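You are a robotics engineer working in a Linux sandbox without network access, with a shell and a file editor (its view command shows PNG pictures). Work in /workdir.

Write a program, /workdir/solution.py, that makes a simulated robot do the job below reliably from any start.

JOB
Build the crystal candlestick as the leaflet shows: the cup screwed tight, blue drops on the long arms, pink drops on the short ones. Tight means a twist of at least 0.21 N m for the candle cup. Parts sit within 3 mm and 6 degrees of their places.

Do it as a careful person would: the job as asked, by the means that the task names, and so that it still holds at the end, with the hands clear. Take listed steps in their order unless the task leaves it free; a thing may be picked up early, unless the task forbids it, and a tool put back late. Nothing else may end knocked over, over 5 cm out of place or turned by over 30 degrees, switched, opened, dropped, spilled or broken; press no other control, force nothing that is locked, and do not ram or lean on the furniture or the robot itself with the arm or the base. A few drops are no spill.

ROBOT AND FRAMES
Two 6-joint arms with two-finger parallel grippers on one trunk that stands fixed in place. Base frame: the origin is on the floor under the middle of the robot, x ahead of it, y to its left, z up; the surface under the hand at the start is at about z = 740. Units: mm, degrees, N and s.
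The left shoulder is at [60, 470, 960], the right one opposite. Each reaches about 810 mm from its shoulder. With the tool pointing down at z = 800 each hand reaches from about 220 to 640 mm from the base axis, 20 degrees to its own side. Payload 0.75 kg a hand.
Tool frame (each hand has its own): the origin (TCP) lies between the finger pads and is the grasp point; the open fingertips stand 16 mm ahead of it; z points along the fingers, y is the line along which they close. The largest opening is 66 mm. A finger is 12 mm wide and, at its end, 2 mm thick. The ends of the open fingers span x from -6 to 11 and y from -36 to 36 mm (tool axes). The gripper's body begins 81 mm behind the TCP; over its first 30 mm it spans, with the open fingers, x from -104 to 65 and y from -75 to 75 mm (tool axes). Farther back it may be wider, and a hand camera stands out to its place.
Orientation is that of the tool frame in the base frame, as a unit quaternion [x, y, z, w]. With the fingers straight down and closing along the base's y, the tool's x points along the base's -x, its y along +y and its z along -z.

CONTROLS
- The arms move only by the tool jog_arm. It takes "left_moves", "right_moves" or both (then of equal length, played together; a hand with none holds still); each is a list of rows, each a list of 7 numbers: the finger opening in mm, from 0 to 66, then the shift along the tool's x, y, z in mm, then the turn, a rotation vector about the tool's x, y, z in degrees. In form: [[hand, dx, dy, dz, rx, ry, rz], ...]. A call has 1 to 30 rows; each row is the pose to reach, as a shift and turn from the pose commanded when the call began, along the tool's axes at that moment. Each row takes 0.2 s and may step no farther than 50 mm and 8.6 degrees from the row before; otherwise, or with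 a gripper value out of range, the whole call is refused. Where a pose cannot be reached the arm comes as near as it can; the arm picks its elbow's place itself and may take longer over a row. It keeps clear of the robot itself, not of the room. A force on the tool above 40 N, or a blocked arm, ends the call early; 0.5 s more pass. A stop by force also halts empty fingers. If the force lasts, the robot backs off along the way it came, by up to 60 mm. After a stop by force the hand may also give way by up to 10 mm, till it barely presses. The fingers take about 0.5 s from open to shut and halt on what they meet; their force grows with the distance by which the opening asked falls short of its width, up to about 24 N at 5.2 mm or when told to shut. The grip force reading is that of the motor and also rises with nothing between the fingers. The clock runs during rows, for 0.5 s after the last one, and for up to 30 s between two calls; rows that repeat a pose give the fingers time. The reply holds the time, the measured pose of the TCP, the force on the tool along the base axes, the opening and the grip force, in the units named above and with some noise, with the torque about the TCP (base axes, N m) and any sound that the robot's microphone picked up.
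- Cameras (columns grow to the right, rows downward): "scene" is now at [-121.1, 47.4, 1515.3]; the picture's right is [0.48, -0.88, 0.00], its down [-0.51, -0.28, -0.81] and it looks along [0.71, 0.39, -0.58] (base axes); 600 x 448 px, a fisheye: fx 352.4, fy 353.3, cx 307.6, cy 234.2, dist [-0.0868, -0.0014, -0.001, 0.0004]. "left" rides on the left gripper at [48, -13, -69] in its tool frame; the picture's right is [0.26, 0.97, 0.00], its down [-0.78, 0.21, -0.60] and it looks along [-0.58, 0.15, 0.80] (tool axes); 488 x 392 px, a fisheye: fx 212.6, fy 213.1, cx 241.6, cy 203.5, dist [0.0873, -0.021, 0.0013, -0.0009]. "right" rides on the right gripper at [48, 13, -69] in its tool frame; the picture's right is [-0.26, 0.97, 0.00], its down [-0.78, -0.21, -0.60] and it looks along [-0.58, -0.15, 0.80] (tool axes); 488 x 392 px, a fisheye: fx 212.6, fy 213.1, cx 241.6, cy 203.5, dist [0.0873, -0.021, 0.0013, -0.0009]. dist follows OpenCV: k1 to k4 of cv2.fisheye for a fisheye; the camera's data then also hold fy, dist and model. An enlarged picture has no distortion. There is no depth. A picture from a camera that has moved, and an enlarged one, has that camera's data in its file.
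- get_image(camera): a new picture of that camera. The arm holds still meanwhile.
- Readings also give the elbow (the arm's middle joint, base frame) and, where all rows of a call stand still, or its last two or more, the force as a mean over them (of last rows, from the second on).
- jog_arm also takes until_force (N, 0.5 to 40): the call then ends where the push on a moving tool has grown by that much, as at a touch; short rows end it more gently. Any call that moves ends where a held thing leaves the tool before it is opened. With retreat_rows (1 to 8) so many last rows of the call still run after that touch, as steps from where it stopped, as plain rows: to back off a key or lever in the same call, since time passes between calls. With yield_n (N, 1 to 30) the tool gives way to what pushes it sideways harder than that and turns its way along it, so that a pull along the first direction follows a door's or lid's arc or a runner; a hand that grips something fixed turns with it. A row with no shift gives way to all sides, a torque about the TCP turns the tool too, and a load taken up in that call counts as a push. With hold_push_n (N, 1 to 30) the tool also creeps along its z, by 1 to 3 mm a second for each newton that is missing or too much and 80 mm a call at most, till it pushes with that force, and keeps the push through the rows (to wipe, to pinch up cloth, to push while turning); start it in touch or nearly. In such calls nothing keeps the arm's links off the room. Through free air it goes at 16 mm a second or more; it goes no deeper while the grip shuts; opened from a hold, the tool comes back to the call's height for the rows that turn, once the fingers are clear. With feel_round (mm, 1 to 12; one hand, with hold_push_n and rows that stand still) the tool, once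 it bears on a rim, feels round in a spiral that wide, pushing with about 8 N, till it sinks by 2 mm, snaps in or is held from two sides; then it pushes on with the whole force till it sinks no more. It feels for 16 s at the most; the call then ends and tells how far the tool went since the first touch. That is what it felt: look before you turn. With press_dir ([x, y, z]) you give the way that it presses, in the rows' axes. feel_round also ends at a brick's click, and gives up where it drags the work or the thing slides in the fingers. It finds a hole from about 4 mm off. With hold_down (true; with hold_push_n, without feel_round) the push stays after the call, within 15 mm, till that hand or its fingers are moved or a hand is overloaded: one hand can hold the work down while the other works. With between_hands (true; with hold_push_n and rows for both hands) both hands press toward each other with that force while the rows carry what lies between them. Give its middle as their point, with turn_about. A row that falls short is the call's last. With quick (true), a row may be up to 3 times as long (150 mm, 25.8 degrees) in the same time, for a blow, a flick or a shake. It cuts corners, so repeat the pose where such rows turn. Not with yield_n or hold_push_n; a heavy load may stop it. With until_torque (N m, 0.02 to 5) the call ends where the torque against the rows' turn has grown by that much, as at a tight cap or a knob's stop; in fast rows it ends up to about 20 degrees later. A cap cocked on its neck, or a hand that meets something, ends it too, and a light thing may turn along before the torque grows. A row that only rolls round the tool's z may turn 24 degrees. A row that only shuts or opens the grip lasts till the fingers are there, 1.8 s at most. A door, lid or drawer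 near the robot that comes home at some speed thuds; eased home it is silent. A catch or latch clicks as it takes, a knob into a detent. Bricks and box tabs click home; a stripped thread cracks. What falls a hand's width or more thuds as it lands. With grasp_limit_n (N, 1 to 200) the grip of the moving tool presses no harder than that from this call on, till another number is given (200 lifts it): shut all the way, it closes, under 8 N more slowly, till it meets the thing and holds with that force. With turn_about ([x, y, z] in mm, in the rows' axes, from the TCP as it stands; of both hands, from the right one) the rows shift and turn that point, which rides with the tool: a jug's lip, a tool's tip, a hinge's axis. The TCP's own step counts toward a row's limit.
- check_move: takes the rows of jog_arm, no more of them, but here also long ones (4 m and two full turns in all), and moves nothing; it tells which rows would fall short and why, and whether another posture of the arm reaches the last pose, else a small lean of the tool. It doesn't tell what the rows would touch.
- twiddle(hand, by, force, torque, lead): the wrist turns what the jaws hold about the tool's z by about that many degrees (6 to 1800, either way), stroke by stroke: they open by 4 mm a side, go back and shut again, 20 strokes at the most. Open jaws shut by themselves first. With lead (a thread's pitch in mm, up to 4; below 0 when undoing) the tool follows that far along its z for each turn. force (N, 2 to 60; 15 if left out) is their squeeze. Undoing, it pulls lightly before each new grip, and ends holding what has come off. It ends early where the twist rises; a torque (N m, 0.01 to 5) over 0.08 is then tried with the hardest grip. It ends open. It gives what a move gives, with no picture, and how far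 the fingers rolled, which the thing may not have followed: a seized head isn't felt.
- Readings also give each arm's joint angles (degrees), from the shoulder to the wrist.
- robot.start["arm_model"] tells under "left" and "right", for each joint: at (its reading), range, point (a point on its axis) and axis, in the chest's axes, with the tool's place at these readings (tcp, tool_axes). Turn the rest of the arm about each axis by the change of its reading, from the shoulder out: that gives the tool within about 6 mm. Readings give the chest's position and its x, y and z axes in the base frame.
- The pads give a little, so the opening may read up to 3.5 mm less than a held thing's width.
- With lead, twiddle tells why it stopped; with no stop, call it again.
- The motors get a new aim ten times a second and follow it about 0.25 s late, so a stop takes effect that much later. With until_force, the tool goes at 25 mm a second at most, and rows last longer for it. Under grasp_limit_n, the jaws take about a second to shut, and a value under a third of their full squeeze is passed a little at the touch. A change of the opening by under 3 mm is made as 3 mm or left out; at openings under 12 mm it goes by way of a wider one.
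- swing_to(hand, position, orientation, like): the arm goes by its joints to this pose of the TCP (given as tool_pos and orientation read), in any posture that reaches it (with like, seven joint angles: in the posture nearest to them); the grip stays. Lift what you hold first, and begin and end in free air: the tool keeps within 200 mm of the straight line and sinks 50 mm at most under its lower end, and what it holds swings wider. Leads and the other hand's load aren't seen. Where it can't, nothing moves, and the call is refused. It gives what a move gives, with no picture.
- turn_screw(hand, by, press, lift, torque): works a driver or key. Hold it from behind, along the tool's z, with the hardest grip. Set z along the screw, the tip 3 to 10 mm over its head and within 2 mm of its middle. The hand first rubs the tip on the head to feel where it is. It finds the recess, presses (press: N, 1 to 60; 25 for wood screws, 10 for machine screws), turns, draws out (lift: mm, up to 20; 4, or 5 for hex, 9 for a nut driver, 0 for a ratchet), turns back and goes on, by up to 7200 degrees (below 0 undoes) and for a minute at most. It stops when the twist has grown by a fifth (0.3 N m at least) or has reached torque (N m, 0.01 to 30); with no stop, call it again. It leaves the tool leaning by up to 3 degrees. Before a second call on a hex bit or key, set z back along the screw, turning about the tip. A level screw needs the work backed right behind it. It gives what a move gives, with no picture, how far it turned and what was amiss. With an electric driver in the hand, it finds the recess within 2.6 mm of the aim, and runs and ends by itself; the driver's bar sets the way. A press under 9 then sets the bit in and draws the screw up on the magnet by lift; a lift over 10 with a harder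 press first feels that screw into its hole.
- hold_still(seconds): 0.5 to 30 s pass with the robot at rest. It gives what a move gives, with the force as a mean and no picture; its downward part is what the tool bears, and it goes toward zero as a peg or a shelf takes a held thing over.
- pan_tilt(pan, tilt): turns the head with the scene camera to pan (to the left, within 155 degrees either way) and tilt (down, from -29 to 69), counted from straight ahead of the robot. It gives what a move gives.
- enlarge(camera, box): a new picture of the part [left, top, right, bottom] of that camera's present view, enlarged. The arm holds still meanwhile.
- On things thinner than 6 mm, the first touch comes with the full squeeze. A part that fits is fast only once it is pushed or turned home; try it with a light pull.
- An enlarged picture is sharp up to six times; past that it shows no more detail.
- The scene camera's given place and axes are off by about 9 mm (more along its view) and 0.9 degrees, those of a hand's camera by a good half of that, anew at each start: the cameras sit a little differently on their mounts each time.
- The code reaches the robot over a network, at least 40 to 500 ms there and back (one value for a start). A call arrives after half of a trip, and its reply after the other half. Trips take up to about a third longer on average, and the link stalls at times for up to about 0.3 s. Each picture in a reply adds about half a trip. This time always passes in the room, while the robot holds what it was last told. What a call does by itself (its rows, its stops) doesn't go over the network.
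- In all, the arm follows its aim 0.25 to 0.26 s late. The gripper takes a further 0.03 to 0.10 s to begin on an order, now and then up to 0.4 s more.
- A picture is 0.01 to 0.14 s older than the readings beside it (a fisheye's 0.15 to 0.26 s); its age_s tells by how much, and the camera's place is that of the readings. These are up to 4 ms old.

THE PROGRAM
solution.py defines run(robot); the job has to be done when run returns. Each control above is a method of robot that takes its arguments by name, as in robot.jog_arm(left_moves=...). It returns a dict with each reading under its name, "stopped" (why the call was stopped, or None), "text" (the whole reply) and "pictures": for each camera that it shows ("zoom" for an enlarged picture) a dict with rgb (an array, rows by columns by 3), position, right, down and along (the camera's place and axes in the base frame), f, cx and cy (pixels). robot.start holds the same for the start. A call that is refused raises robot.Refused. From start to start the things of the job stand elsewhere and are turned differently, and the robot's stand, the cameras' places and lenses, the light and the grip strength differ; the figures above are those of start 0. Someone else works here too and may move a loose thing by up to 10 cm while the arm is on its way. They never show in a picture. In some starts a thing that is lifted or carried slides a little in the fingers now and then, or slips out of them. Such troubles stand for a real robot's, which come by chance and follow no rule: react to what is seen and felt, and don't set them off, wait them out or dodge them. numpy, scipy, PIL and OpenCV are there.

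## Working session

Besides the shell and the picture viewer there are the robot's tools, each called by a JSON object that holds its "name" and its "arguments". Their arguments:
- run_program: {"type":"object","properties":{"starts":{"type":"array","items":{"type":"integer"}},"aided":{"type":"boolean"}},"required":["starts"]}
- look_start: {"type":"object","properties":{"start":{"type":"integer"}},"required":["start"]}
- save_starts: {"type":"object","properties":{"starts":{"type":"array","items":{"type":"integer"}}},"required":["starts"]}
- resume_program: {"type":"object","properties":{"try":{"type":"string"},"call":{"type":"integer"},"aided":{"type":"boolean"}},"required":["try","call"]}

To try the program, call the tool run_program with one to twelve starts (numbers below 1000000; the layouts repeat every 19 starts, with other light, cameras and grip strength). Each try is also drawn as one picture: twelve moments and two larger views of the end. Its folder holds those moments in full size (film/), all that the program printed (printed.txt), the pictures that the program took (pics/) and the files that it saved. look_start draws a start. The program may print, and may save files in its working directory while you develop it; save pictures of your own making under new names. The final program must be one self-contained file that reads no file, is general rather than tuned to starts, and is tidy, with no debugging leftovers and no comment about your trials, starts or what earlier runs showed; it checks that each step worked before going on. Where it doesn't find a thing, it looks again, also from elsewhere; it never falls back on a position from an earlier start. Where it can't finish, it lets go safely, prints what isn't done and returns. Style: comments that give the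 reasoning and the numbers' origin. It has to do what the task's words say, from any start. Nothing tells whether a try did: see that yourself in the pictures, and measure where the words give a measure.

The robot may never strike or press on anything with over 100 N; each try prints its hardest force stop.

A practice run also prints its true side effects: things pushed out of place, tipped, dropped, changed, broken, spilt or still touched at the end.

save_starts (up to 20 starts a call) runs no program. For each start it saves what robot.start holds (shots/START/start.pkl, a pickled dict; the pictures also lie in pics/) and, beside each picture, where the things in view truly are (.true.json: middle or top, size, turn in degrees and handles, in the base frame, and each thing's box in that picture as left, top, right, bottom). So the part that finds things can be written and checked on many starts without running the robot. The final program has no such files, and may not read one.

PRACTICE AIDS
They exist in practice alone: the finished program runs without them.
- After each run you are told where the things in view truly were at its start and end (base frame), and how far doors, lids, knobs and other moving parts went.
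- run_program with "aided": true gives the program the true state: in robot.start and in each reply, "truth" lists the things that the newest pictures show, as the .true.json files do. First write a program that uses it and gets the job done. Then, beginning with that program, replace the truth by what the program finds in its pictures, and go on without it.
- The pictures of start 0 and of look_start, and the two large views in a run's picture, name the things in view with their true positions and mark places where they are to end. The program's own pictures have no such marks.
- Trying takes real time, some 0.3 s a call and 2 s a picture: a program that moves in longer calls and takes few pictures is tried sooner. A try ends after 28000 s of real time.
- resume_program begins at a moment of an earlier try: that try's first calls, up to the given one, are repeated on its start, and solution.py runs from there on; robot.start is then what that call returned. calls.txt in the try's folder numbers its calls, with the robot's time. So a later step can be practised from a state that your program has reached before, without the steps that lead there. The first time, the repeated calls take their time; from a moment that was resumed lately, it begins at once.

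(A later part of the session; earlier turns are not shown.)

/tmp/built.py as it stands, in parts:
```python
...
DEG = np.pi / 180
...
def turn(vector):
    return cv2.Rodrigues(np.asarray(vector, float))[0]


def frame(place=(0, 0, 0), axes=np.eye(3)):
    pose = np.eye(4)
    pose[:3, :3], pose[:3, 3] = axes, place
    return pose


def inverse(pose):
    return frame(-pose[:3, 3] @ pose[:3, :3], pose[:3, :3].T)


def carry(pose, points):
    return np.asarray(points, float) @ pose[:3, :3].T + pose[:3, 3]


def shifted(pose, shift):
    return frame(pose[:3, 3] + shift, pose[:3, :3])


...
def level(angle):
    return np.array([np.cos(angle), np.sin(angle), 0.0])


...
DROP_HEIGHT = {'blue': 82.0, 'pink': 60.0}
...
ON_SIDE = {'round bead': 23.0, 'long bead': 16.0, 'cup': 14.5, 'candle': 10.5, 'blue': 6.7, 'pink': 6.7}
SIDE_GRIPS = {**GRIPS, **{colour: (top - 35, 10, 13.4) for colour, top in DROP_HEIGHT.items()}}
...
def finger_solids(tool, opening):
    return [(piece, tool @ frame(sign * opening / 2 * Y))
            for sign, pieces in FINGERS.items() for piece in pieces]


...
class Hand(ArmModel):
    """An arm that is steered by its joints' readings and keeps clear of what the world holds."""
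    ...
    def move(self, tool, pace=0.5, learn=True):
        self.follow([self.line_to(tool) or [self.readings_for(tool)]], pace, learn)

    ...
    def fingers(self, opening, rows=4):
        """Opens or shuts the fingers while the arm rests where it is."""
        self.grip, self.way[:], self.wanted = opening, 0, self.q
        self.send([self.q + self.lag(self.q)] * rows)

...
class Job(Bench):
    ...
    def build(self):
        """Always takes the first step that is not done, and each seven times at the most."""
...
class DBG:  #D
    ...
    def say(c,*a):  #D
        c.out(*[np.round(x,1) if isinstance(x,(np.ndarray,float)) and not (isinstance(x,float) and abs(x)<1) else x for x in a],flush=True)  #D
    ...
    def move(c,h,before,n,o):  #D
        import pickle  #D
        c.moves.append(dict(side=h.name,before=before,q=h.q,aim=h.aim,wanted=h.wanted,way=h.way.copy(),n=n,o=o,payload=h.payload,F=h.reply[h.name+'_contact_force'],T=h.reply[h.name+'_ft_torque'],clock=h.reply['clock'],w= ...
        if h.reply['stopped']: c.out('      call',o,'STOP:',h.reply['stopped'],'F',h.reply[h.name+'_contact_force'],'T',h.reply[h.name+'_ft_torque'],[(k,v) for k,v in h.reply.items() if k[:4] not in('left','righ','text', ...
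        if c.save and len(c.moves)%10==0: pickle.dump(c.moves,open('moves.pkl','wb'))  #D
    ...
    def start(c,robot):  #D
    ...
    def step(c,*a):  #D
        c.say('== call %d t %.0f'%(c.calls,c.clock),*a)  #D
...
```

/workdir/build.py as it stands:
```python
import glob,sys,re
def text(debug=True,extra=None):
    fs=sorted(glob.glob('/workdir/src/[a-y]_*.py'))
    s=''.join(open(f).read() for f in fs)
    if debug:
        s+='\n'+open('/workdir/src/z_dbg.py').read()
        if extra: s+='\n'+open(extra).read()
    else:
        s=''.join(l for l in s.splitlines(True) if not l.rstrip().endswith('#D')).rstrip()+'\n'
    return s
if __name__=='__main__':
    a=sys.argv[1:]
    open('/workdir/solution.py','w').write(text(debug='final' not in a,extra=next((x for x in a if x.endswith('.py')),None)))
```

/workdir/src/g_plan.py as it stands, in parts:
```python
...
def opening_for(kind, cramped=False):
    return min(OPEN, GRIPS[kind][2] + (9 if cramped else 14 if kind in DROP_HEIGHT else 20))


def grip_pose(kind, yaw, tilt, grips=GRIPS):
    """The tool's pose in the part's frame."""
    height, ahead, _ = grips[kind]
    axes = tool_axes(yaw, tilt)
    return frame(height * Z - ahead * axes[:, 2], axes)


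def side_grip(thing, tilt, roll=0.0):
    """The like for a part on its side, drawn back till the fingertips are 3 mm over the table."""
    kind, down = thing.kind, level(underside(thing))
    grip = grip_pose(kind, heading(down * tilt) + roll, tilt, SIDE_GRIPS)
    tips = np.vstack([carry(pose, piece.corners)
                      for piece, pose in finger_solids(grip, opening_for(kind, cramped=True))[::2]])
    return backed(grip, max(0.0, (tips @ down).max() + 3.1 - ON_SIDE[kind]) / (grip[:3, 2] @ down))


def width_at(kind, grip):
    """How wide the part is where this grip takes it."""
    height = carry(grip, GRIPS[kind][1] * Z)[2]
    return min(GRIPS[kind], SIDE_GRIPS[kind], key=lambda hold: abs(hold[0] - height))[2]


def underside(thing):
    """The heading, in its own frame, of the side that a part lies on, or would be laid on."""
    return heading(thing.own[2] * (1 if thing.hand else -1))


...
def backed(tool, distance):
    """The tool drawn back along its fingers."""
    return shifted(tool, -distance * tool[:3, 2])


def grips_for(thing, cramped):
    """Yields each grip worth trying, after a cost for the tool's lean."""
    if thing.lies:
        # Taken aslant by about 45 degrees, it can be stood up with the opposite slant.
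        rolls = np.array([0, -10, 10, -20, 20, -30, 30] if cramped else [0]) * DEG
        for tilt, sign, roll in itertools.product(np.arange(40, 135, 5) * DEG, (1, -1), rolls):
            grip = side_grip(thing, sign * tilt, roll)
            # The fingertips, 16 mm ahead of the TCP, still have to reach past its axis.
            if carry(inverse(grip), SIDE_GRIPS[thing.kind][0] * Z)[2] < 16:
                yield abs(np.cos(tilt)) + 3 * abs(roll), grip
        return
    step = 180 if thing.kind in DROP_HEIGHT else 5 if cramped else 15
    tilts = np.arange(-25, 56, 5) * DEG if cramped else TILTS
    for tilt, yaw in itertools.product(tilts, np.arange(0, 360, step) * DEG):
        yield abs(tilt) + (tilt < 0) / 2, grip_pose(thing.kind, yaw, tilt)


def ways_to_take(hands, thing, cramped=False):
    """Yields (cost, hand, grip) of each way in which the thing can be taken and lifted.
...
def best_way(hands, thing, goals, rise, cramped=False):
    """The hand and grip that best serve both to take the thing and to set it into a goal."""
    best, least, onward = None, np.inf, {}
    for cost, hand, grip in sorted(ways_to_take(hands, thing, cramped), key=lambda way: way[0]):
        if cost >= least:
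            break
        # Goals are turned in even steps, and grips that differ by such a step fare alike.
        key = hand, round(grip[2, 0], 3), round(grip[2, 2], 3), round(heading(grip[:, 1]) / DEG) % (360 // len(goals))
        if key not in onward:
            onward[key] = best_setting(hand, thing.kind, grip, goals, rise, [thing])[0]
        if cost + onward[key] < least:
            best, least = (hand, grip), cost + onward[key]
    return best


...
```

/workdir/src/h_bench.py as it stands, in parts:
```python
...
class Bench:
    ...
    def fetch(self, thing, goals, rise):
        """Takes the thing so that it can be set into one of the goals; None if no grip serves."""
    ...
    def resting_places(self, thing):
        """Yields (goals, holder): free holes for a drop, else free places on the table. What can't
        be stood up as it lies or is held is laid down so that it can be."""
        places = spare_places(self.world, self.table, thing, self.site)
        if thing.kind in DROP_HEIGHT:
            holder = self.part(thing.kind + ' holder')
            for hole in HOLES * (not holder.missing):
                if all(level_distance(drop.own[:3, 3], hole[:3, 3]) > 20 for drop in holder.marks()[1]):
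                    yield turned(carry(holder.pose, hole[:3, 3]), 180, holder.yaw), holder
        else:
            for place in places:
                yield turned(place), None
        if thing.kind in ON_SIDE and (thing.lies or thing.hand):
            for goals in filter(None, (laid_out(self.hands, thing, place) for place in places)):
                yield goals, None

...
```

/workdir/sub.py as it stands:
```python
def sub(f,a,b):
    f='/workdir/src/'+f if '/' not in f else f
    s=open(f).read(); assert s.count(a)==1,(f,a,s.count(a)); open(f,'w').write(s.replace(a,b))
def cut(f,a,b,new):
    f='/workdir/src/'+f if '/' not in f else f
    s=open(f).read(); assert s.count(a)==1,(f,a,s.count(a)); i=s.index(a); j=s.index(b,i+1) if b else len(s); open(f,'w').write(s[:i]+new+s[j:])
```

```bash
cd /workdir && python3 - <<'EOF'
from sub import *
cut('g_plan.py','def side_grip(','def width_at(','''def side_grip(thing, tilt, roll=0.0):
    """The like for a part on its side, drawn back till the fingertips are 3 mm over the table;
    None if they then no longer reach 2 mm past its axis."""
    kind, under = thing.kind, underside(thing)
    grip = grip_pose(kind, under + roll + np.pi * (tilt < 0), tilt, SIDE_GRIPS)
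    tips = np.vstack([carry(pose, piece.corners)
                      for piece, pose in finger_solids(grip, opening_for(kind, cramped=True))[::2]])
    back = max(0.0, (tips @ level(under)).max() + 3.1 - ON_SIDE[kind]) / (grip[:3, 2] @ level(under))
    if ((tips - back * grip[:3, 2]) @ level(under + roll)).max() < 2:
        return None
    return backed(grip, back)


''')
sub('g_plan.py','''            # The fingertips, 16 mm ahead of the TCP, still have to reach past its axis.
            if carry(inverse(grip), SIDE_GRIPS[thing.kind][0] * Z)[2] < 16:
''','''            if grip is not None:
''')
sub('g_plan.py','''    """The hand and grip that best serve both to take the thing and to set it into a goal."""
    best, least, onward = None, np.inf, {}
    for cost, hand, grip in sorted(ways_to_take(hands, thing, cramped), key=lambda way: way[0]):
''','''    """The hand and grip that best serve to take the thing and to set it into a goal, if any."""
    best, least, onward = None, np.inf, {}
    for cost, hand, grip in sorted(ways_to_take(hands, thing, cramped), key=lambda way: way[0]):
        if not goals:
            return hand, grip
''')
sub('h_bench.py','''        if thing.kind in ON_SIDE and (thing.lies or thing.hand):
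''','''        if thing.kind in ON_SIDE and (thing.hand or thing.lies and self.fetch(thing, [], 0)):
''')
EOF
(timeout 570 python3 dev/t10.py "range(24,48)" > /tmp/s1.txt 2>&1 &) ; timeout 570 python3 dev/t10.py "range(0,24)" 2>&1 | cut -c1-150; sleep 5; cut -c1-150 /tmp/s1.txt
```

```text
0  round bead ok [452.  77.] stem 133 gap 42 cramped round bead|side l 70 2s
1 e long bead ok [ 637. -184.] stem 385 gap 11 side r -70|laid long |side r 55 10s
2  on the cup FAIL [409. 121.] stem 105 gap 36 up: there is no place to set the cup aside 97s
3  the candle ok [357. -38.] stem 172 gap 40 side l -75 1s
4 blue drop 3 FAIL [ 575. -168.] stem 341 gap 16 ere is no place to set the blue drop aside 36s
5 pink drop 3 FAIL [ 510. -295.] stem 456 gap 9 ere is no place to set the pink drop aside 15s
6  round bead ok [335. 153.] stem 112 gap 36 side l 65 0s
7 e long bead ok [ 316. -225.] stem 395 gap 49 side r 90|laid long |side r 55 23s
8  on the cup ok [ 276. -157.] stem 229 gap 31 cramped cup|side r -80 2s
9  the candle FAIL [294.  37.] stem 91 gap 17  there is no place to set the candle aside 100s
10 blue drop 4 FAIL [420. -17.] stem 131 gap 32 ere is no place to set the blue drop aside 99s
11 pink drop 1 ok [ 313. -181.] stem 246 gap 29 t60|side r 75 10s
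12  round bead ok [356. 255.] stem 159 gap 62 side l 65 1s
13 e long bead ok [409. 337.] stem 241 gap 54 side l 60 1s
14  on the cup ok [304. -61.] stem 127 gap 47 cramped cup|side r -70 1s
24  round bead ok [273. 196.] stem 89 gap 13 side l -125|laid round|side l 50 14s
25 e long bead ok [ 277. -319.] stem 365 gap 84 side r 80|laid long |side r 55 20s
26  on the cup FAIL [343.  87.] stem 91 gap 23 up: there is no place to set the cup aside 145s
27  the candle FAIL [449.  36.] stem 122 gap 30  there is no place to set the candle aside 103s
28 blue drop 3 ok [495. -85.] stem 274 gap 70 side r 100|laid blue|t45|side r 55 14s
29 pink drop 4 FAIL [378. -58.] stem 126 gap 16 ere is no place to set the pink drop aside 60s
30  round bead ok [398. 143.] stem 111 gap 16 side l 65 0s
31 e long bead ok [531. -28.] stem 262 gap 54 side l 130|laid long |side l -70 9s
32  on the cup ok [269. -47.] stem 169 gap 48 cramped cup|side r 90|laid cup|side r 65 24s
33  the candle ok [ 500. -138.] stem 271 gap 44 side r -70 1s
```

```bash
cd /workdir && cat > dev/x_drop.py <<'EOF'
# dev only: lets each kind fall once, to exercise the recovery
_travel=Hand.travel; FALL={}
def travel(self,tool):
    t=self.held
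    if t and FALL.get(t.kind):
        h,tilt=FALL[t.kind].pop(0); DBG.step('SABOTAGE',t.kind,h,tilt)
        T=shifted(self.tool,h*Z)
        if tilt: T=T@frame(axes=turn(tilt*DEG*X))
        try: self.move(T)
        except Setback: pass
        self.held=None; self.fingers(min(66,self.opening+8),2); self.fingers(0,3); self.held=t
        DBG.raw.get_image(camera='scene'); DBG.raw.get_image(camera=self.name)
        DBG.say('   FELL',[(u['centre'],u['yaw'],u['tilt']) for u in DBG.truth or [] if DBG.KIND.get(u['name'])==t.kind and (t.kind not in DROP_HEIGHT or u['tilt']>5)])
        self.fingers(0,1)
    _travel(self,tool)
Hand.travel=travel
def run(robot):
    g=np.random.default_rng(int(abs(robot.start['left_tool_pos'][0])*10)); robot=DBG.start(robot)
    for k in KINDS: FALL[k]=[(int(g.uniform(10,110)),int(g.choice([0,0,15,-15])))]
    Job(robot).build()
KINDS=['round bead','long bead','crown','cup','blue','pink','candle']
EOF
python3 build.py dev/x_drop.py
```

```text
(no output)
```

{"name": "run_program", "arguments": {"starts": [42,44,46,48], "aided": true}}

```text
start 42: the program ran to its end; ended at 1160 s after 672 calls; force stops 0; side effects: none; picture: runs/033_start42/film.png
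truly, at the start (base frame, mm): candlestick foot middle [350.0, 0.0, 817.0], turned 79.0 degrees; round stem bead middle [298.0, 157.0, 761.0], turned -14.0 degrees; long stem bead middle [390.0, 118.0, 768.0], turned 117.0 degrees; hook crown middle [526.0, 115.0, 748.0], turned -96.0 degrees; candle middle [560.0, -14.0, 775.0], turned 91.0 degrees; long prism drop middle [460.0, -112.0, 789.0], turned 1.0 degrees; long prism drop middle [506.0, -111.0, 789.0], turned 1.0 degrees; long prism drop middle [552.0, -110.0, 789.0], turned 1.0 degrees; long prism drop middle [598.0, -109.0, 789.0], turned 1.0 degrees; short prism drop middle [427.0, -213.0, 778.0], turned -13.0 degrees; short prism drop middle [472.0, -223.0, 778.0], turned -13.0 degrees; short prism drop middle [516.0, -234.0, 778.0], turned -13.0 degrees; short prism drop middle [561.0, -245.0, 778.0], turned -13.0 degrees; candle cup middle [482.0, -14.0, 755.0], turned 64.0 degrees; drop holder middle [494.0, -229.0, 753.0], turned -103.0 degrees; drop holder middle [529.0, -111.0, 753.0], turned -89.0 degrees
truly, at the end (base frame, mm): candlestick foot middle [303.0, 37.0, 817.0], turned -140.0 degrees; round stem bead middle [303.0, 37.0, 793.0], turned -164.0 degrees; long stem bead middle [303.0, 37.0, 842.0], turned -114.0 degrees; hook crown middle [303.0, 37.0, 878.0], turned 40.0 degrees; candle middle [560.0, -14.0, 775.0], turned 91.0 degrees; long prism drop middle [360.0, 86.0, 834.0], turned -140.0 degrees; long prism drop middle [253.0, 95.0, 834.0], turned -50.0 degrees; long prism drop middle [245.0, -13.0, 835.0], turned 40.0 degrees; long prism drop middle [353.0, -20.0, 834.0], turned 130.0 degrees; short prism drop middle [514.0, -148.0, 747.0], turned 76.0 degrees; short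 prism drop middle [473.0, -223.0, 778.0], turned -14.0 degrees; short prism drop middle [517.0, -234.0, 778.0], turned -14.0 degrees; short prism drop middle [562.0, -245.0, 778.0], turned -14.0 degrees; candle cup middle [303.0, 37.0, 901.0], turned 67.0 degrees; drop holder middle [495.0, -228.0, 753.0], turned -104.0 degrees; drop holder middle [528.0, -112.0, 753.0], turned -89.0 degrees
Could not put on the round bead: the round bead has slipped out.
Could not put on the long bead: the long bead has slipped out.
Could not put on the crown: the crown has slipped out.
Could not put on the cup: the cup has slipped out.
Could not hang blue drop 1: the blue drop has slipped out.
Could not hang pink drop 1: the pink drop has slipped out.
Could not hang pink drop 1: there is no place to set the pink drop aside.
Could not hang pink drop 1: there is no place to set the pink drop aside.
Could not hang pink drop 1: there is no place to set the pink drop aside.
Could not hang pink drop 1: there is no place to set the pink drop aside.
Could not hang pink drop 1: there is no place to set the pink drop aside.
Could not hang pink drop 1: there is no place to set the pink drop aside.
Not done: hang pink drop 1, hang pink drop 2, hang pink drop 3, hang pink drop 4, look the drops over, put in the candle, take the hands away

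start 44: the program ran to its end; ended at 694 s after 352 calls; force stops 0; side effects: none; picture: runs/033_start44/film.png
truly, at the start (base frame, mm): candlestick foot middle [444.0, 65.0, 817.0], turned 82.0 degrees; round stem bead middle [317.0, 161.0, 761.0], turned 4.0 degrees; long stem bead middle [294.0, -294.0, 768.0], turned -91.0 degrees; hook crown middle [505.0, 289.0, 748.0], turned -67.0 degrees; candle middle [455.0, -36.0, 775.0], turned -22.0 degrees; long prism drop middle [330.0, -128.0, 789.0], turned 9.0 degrees; long prism drop middle [375.0, -121.0, 789.0], turned 9.0 degrees; long prism drop middle [421.0, -115.0, 789.0], turned 9.0 degrees; long prism drop middle [466.0, -108.0, 789.0], turned 9.0 degrees; short prism drop middle [367.0, -206.0, 778.0], turned -11.0 degrees; short prism drop middle [412.0, -215.0, 778.0], turned -11.0 degrees; short prism drop middle [457.0, -224.0, 778.0], turned -11.0 degrees; short prism drop middle [502.0, -233.0, 778.0], turned -11.0 degrees; candle cup middle [290.0, -21.0, 755.0], turned -50.0 degrees; drop holder middle [435.0, -219.0, 753.0], turned -101.0 degrees; drop holder middle [398.0, -118.0, 753.0], turned -81.0 degrees
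truly, at the end (base frame, mm): candlestick foot middle [425.0, 125.0, 817.0], turned 90.0 degrees; round stem bead middle [425.0, 125.0, 793.0], turned -91.0 degrees; long stem bead middle [424.0, 125.0, 842.0], turned -19.0 degrees; hook crown middle [424.0, 125.0, 878.0], turned -90.0 degrees; candle middle [455.0, -36.0, 775.0], turned -22.0 degrees; long prism drop middle [330.0, -128.0, 789.0], turned 9.0 degrees; long prism drop middle [375.0, -121.0, 789.0], turned 9.0 degrees; long prism drop middle [421.0, -115.0, 789.0], turned 9.0 degrees; long prism drop middle [466.0, -108.0, 789.0], turned 9.0 degrees; short prism drop middle [367.0, -206.0, 778.0], turned -11.0 degrees; short prism drop middle [412.0, -215.0, 778.0], turned -11.0 degrees; short prism drop middle [457.0, -224.0, 778.0], turned -11.0 degrees; short prism drop middle [502.0, -233.0, 778.0], turned -11.0 degrees; candle cup middle [363.0, -8.0, 756.0], turned -102.0 degrees; drop holder middle [435.0, -219.0, 753.0], turned -101.0 degrees
Could not put on the round bead: the round bead has slipped out.
Could not put on the long bead: the long bead has slipped out.
Could not put on the crown: the crown has slipped out.
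Could not put on the cup: the cup has slipped out.
Could not put on the cup: the cup is not where it was.
Could not put on the cup: the cup is not where it was.
Could not put on the cup: the cup is not where it was.
Could not put on the cup: the cup is not where it was.
Could not put on the cup: the cup is not where it was.
Could not put on the cup: the cup is not where it was.
Not done: put on the cup, screw the cup tight, hang blue drop 1, hang blue drop 2, hang blue drop 3, hang blue drop 4, hang pink drop 1, hang pink drop 2, hang pink drop 3, hang pink drop 4, look the drops over, put in the candle

start 46: the program ran to its end; ended at 885 s after 421 calls; force stops 0; side effects: none; picture: runs/033_start46/film.png
truly, at the start (base frame, mm): candlestick foot middle [399.0, 54.0, 817.0], turned 1.0 degrees; round stem bead middle [397.0, 224.0, 761.0], turned -103.0 degrees; long stem bead middle [527.0, 25.0, 768.0], turned -26.0 degrees; hook crown middle [562.0, 246.0, 748.0], turned 82.0 degrees; candle middle [611.0, 93.0, 775.0], turned 73.0 degrees; long prism drop middle [503.0, -92.0, 789.0], turned -2.0 degrees; long prism drop middle [549.0, -93.0, 789.0], turned -2.0 degrees; long prism drop middle [595.0, -95.0, 789.0], turned -2.0 degrees; long prism drop middle [641.0, -97.0, 789.0], turned -2.0 degrees; short prism drop middle [309.0, -233.0, 778.0], turned -17.0 degrees; short prism drop middle [353.0, -246.0, 778.0], turned -17.0 degrees; short prism drop middle [397.0, -260.0, 778.0], turned -17.0 degrees; short prism drop middle [441.0, -273.0, 778.0], turned -17.0 degrees; candle cup middle [324.0, -145.0, 755.0], turned 102.0 degrees; drop holder middle [375.0, -253.0, 753.0], turned -107.0 degrees; drop holder middle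 [572.0, -94.0, 753.0], turned -92.0 degrees
truly, at the end (base frame, mm): candlestick foot middle [318.0, 79.0, 817.0], turned -14.0 degrees; round stem bead middle [318.0, 79.0, 793.0], turned 56.0 degrees; long stem bead middle [318.0, 79.0, 842.0], turned -43.0 degrees; hook crown middle [318.0, 79.0, 878.0], turned 75.0 degrees; candle middle [611.0, 93.0, 775.0], turned 73.0 degrees; long prism drop middle [470.0, -28.0, 747.0], turned 12.0 degrees; long prism drop middle [549.0, -94.0, 789.0], turned -2.0 degrees; long prism drop middle [595.0, -95.0, 789.0], turned -2.0 degrees; long prism drop middle [641.0, -97.0, 789.0], turned -2.0 degrees; short prism drop middle [309.0, -233.0, 778.0], turned -17.0 degrees; short prism drop middle [353.0, -246.0, 778.0], turned -17.0 degrees; short prism drop middle [397.0, -260.0, 778.0], turned -17.0 degrees; short prism drop middle [441.0, -273.0, 778.0], turned -17.0 degrees; candle cup middle [318.0, 79.0, 901.0], turned 140.0 degrees; drop holder middle [375.0, -253.0, 753.0], turned -107.0 degrees
Could not put on the round bead: the round bead has slipped out.
Could not put on the long bead: the long bead has slipped out.
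Could not put on the crown: the crown has slipped out.
Could not put on the cup: the cup has slipped out.
Could not hang blue drop 1: the blue drop has slipped out.
Could not hang blue drop 1: there is no place to set the blue drop aside.
Could not hang blue drop 1: there is no place to set the blue drop aside.
Could not hang blue drop 1: there is no place to set the blue drop aside.
Could not hang blue drop 1: there is no place to set the blue drop aside.
Could not hang blue drop 1: there is no place to set the blue drop aside.
Could not hang blue drop 1: there is no place to set the blue drop aside.
Not done: hang blue drop 1, hang blue drop 2, hang blue drop 3, hang blue drop 4, hang pink drop 1, hang pink drop 2, hang pink drop 3, hang pink drop 4, look the drops over, put in the candle

start 48: the program ran to its end; ended at 1495 s after 990 calls; force stops 0; side effects: none; picture: runs/033_start48/film.png
truly, at the start (base frame, mm): candlestick foot middle [544.0, 20.0, 817.0], turned -164.0 degrees; round stem bead middle [318.0, 161.0, 761.0], turned -98.0 degrees; long stem bead middle [350.0, 7.0, 768.0], turned -18.0 degrees; hook crown middle [477.0, 246.0, 748.0], turned 89.0 degrees; candle middle [586.0, -289.0, 775.0], turned -93.0 degrees; long prism drop middle [404.0, -104.0, 789.0], turned 5.0 degrees; long prism drop middle [450.0, -100.0, 789.0], turned 5.0 degrees; long prism drop middle [496.0, -95.0, 789.0], turned 5.0 degrees; long prism drop middle [541.0, -91.0, 789.0], turned 5.0 degrees; short prism drop middle [436.0, -180.0, 778.0], turned 0.0 degrees; short prism drop middle [482.0, -180.0, 778.0], turned 0.0 degrees; short prism drop middle [528.0, -181.0, 778.0], turned 0.0 degrees; short prism drop middle [574.0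, -181.0, 778.0], turned 0.0 degrees; candle cup middle [347.0, -199.0, 755.0], turned 46.0 degrees; drop holder middle [505.0, -180.0, 753.0], turned -90.0 degrees; drop holder middle [473.0, -97.0, 753.0], turned -85.0 degrees
truly, at the end (base frame, mm): candlestick foot middle [329.0, 124.0, 817.0], turned 23.0 degrees; round stem bead middle [329.0, 124.0, 793.0], turned -61.0 degrees; long stem bead middle [330.0, 124.0, 842.0], turned -75.0 degrees; hook crown middle [330.0, 124.0, 878.0], turned -67.0 degrees; candle middle [330.0, 124.0, 934.0], turned 32.0 degrees; long prism drop middle [299.0, 193.0, 834.0], turned -68.0 degrees; long prism drop middle [260.0, 94.0, 834.0], turned 22.0 degrees; long prism drop middle [360.0, 54.0, 834.0], turned 113.0 degrees; long prism drop middle [399.0, 154.0, 834.0], turned -157.0 degrees; short prism drop middle [380.0, 104.0, 845.0], turned 157.0 degrees; short prism drop middle [350.0, 175.0, 845.0], turned -114.0 degrees; short prism drop middle [278.0, 144.0, 845.0], turned -22.0 degrees; short prism drop middle [309.0, 73.0, 845.0], turned 67.0 degrees; candle cup middle [329.0, 124.0, 901.0], turned -166.0 degrees
Could not stand the foot within reach: the round bead has slipped out.
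Could not put on the long bead: the long bead has slipped out.
Could not put on the crown: the crown has slipped out.
Could not put on the cup: the cup has slipped out.
Could not hang blue drop 1: the blue drop has slipped out.
Could not hang pink drop 1: the pink drop has slipped out.
Could not put in the candle: the candle has slipped out.
The candlestick is built; the cup took 0.29 N m.
```

```bash
cd /workdir && ls && ls runs | tail -15 && wc -l src/*.py && python3 rep.py 033 160 | head -120
```

```text
build.py
dev
lg.sh
mont.py
pics
rep.py
resume.py
runs
shots
solution.py
src
start0
sub.py
032_start41
032_start42
032_start43
032_start44
032_start45
032_start46
032_start47
032_start48
032_start49
032_start50
032_start51
033_start42
033_start44
033_start46
033_start48
   156 src/a_head.py
   137 src/b_shapes.py
   214 src/c_see.py
   340 src/d_world.py
   149 src/e_survey.py
   330 src/f_hand.py
   245 src/g_plan.py
   316 src/h_bench.py
   455 src/i_job.py
    84 src/z_dbg.py
  2426 total
033_start42 | tight 0.32 | strokes 5 | turns 105 105 | off  (6) | seat 5 | aims 4 | dev -0.8 0.6 0.6 -0.2 tilt<=3 yaw<=0 | rej {'fingers': 1, 'cup': 15, 'pink': 97}
     == call 87 t 129 SETBACK put on the round bead the round bead has slipped out
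     == call 93 t 139 search round bead
     == call 137 t 205 SETBACK put on the long bead the long bead has slipped out
     == call 143 t 214 search long bead
     == call 186 t 274 SETBACK put on the crown the crown has slipped out
     == call 234 t 347 SETBACK put on the cup the cup has slipped out
     == call 241 t 360 search cup
     == call 376 t 628 SETBACK hang blue drop 1 the blue drop has slipped out
     == call 582 t 942 SETBACK hang pink drop 1 the pink drop has slipped out
     == call 599 t 973 search pink
     == call 605 t 989 SETBACK hang pink drop 1 there is no place to set the pink drop aside
     == call 611 t 1011 search pink
     == call 613 t 1016 SETBACK hang pink drop 1 there is no place to set the pink drop aside
     == call 619 t 1037 search pink
     == call 621 t 1042 SETBACK hang pink drop 1 there is no place to set the pink drop aside
     == call 627 t 1062 search pink holder
     == call 629 t 1066 search pink
     == call 631 t 1069 SETBACK hang pink drop 1 there is no place to set the pink drop aside
     == call 637 t 1086 search pink holder
     == call 639 t 1091 SETBACK hang pink drop 1 there is no place to set the pink drop aside
     == call 645 t 1106 search pink holder
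     == call 647 t 1111 search pink
     == call 654 t 1129 SETBACK hang pink drop 1 there is no place to set the pink drop aside
     == call 660 t 1152 search pink holder
     == call 662 t 1156 search pink
033_start44 | tight  | strokes 0 | turns  | off  (0) | seat 0 | aims 3 | rej {'fingers': 1, 'long bead': 13, 'cup': 37}
     == call 87 t 160 SETBACK put on the round bead the round bead has slipped out
     == call 94 t 173 search round bead
     == call 141 t 259 SETBACK put on the long bead the long bead has slipped out
     == call 148 t 272 search long bead
     == call 207 t 388 SETBACK put on the crown the crown has slipped out
     == call 259 t 475 SETBACK put on the cup the cup has slipped out
     == call 265 t 486 search cup
     == call 277 t 518 SETBACK put on the cup the cup is not where it was
     == call 289 t 546 SETBACK put on the cup the cup is not where it was
     == call 300 t 571 SETBACK put on the cup the cup is not where it was
     == call 307 t 585 search cup
     == call 319 t 618 SETBACK put on the cup the cup is not where it was
     == call 331 t 648 SETBACK put on the cup the cup is not where it was
     == call 342 t 676 SETBACK put on the cup the cup is not where it was
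033_start46 | tight 0.30 | strokes 5 | turns  | off  (0) | seat 0 | aims 4 | rej {'fingers': 2, 'blue': 37}
     == call 85 t 166 SETBACK put on the round bead the round bead has slipped out
     == call 92 t 179 search round bead
     == call 143 t 267 SETBACK put on the long bead the long bead has slipped out
     == call 149 t 279 search long bead
     == call 193 t 354 SETBACK put on the crown the crown has slipped out
     == call 244 t 449 SETBACK put on the cup the cup has slipped out
     == call 250 t 459 search cup
     == call 372 t 717 SETBACK hang blue drop 1 the blue drop has slipped out
     == call 385 t 743 search blue
     == call 391 t 764 SETBACK hang blue drop 1 there is no place to set the blue drop aside
     == call 397 t 790 SETBACK hang blue drop 1 there is no place to set the blue drop aside
     == call 401 t 810 SETBACK hang blue drop 1 there is no place to set the blue drop aside
     == call 405 t 831 SETBACK hang blue drop 1 there is no place to set the blue drop aside
     == call 409 t 849 SETBACK hang blue drop 1 there is no place to set the blue drop aside
     == call 413 t 866 SETBACK hang blue drop 1 there is no place to set the blue drop aside
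033_start48 | tight 0.14 0.29 | strokes 6 | turns 45 90 75 75 90 90 | off  (8) | seat 10 | aims 5 | dev -0.6 -0.3 0.4 -0.3 0.3 1.0 1.2 1.0 tilt<=3 yaw<=2 | rej {'fingers': 1, 'long bead': 17, 'blue': 1, 'candle': 17}
     == call 68 t 103 SETBACK stand the foot within reach the round bead has slipped out
     == call 74 t 111 search round bead
     == call 156 t 235 SETBACK put on the long bead the long bead has slipped out
     == call 162 t 245 search long bead
     == call 213 t 336 SETBACK put on the crown the crown has slipped out
     == call 262 t 408 SETBACK put on the cup the cup has slipped out
     == call 268 t 417 search cup
     == call 424 t 681 SETBACK hang blue drop 1 the blue drop has slipped out
     == call 675 t 1044 SETBACK hang pink drop 1 the pink drop has slipped out
     == call 928 t 1407 SETBACK put in the candle the candle has slipped out
     == call 934 t 1417 search candle
```

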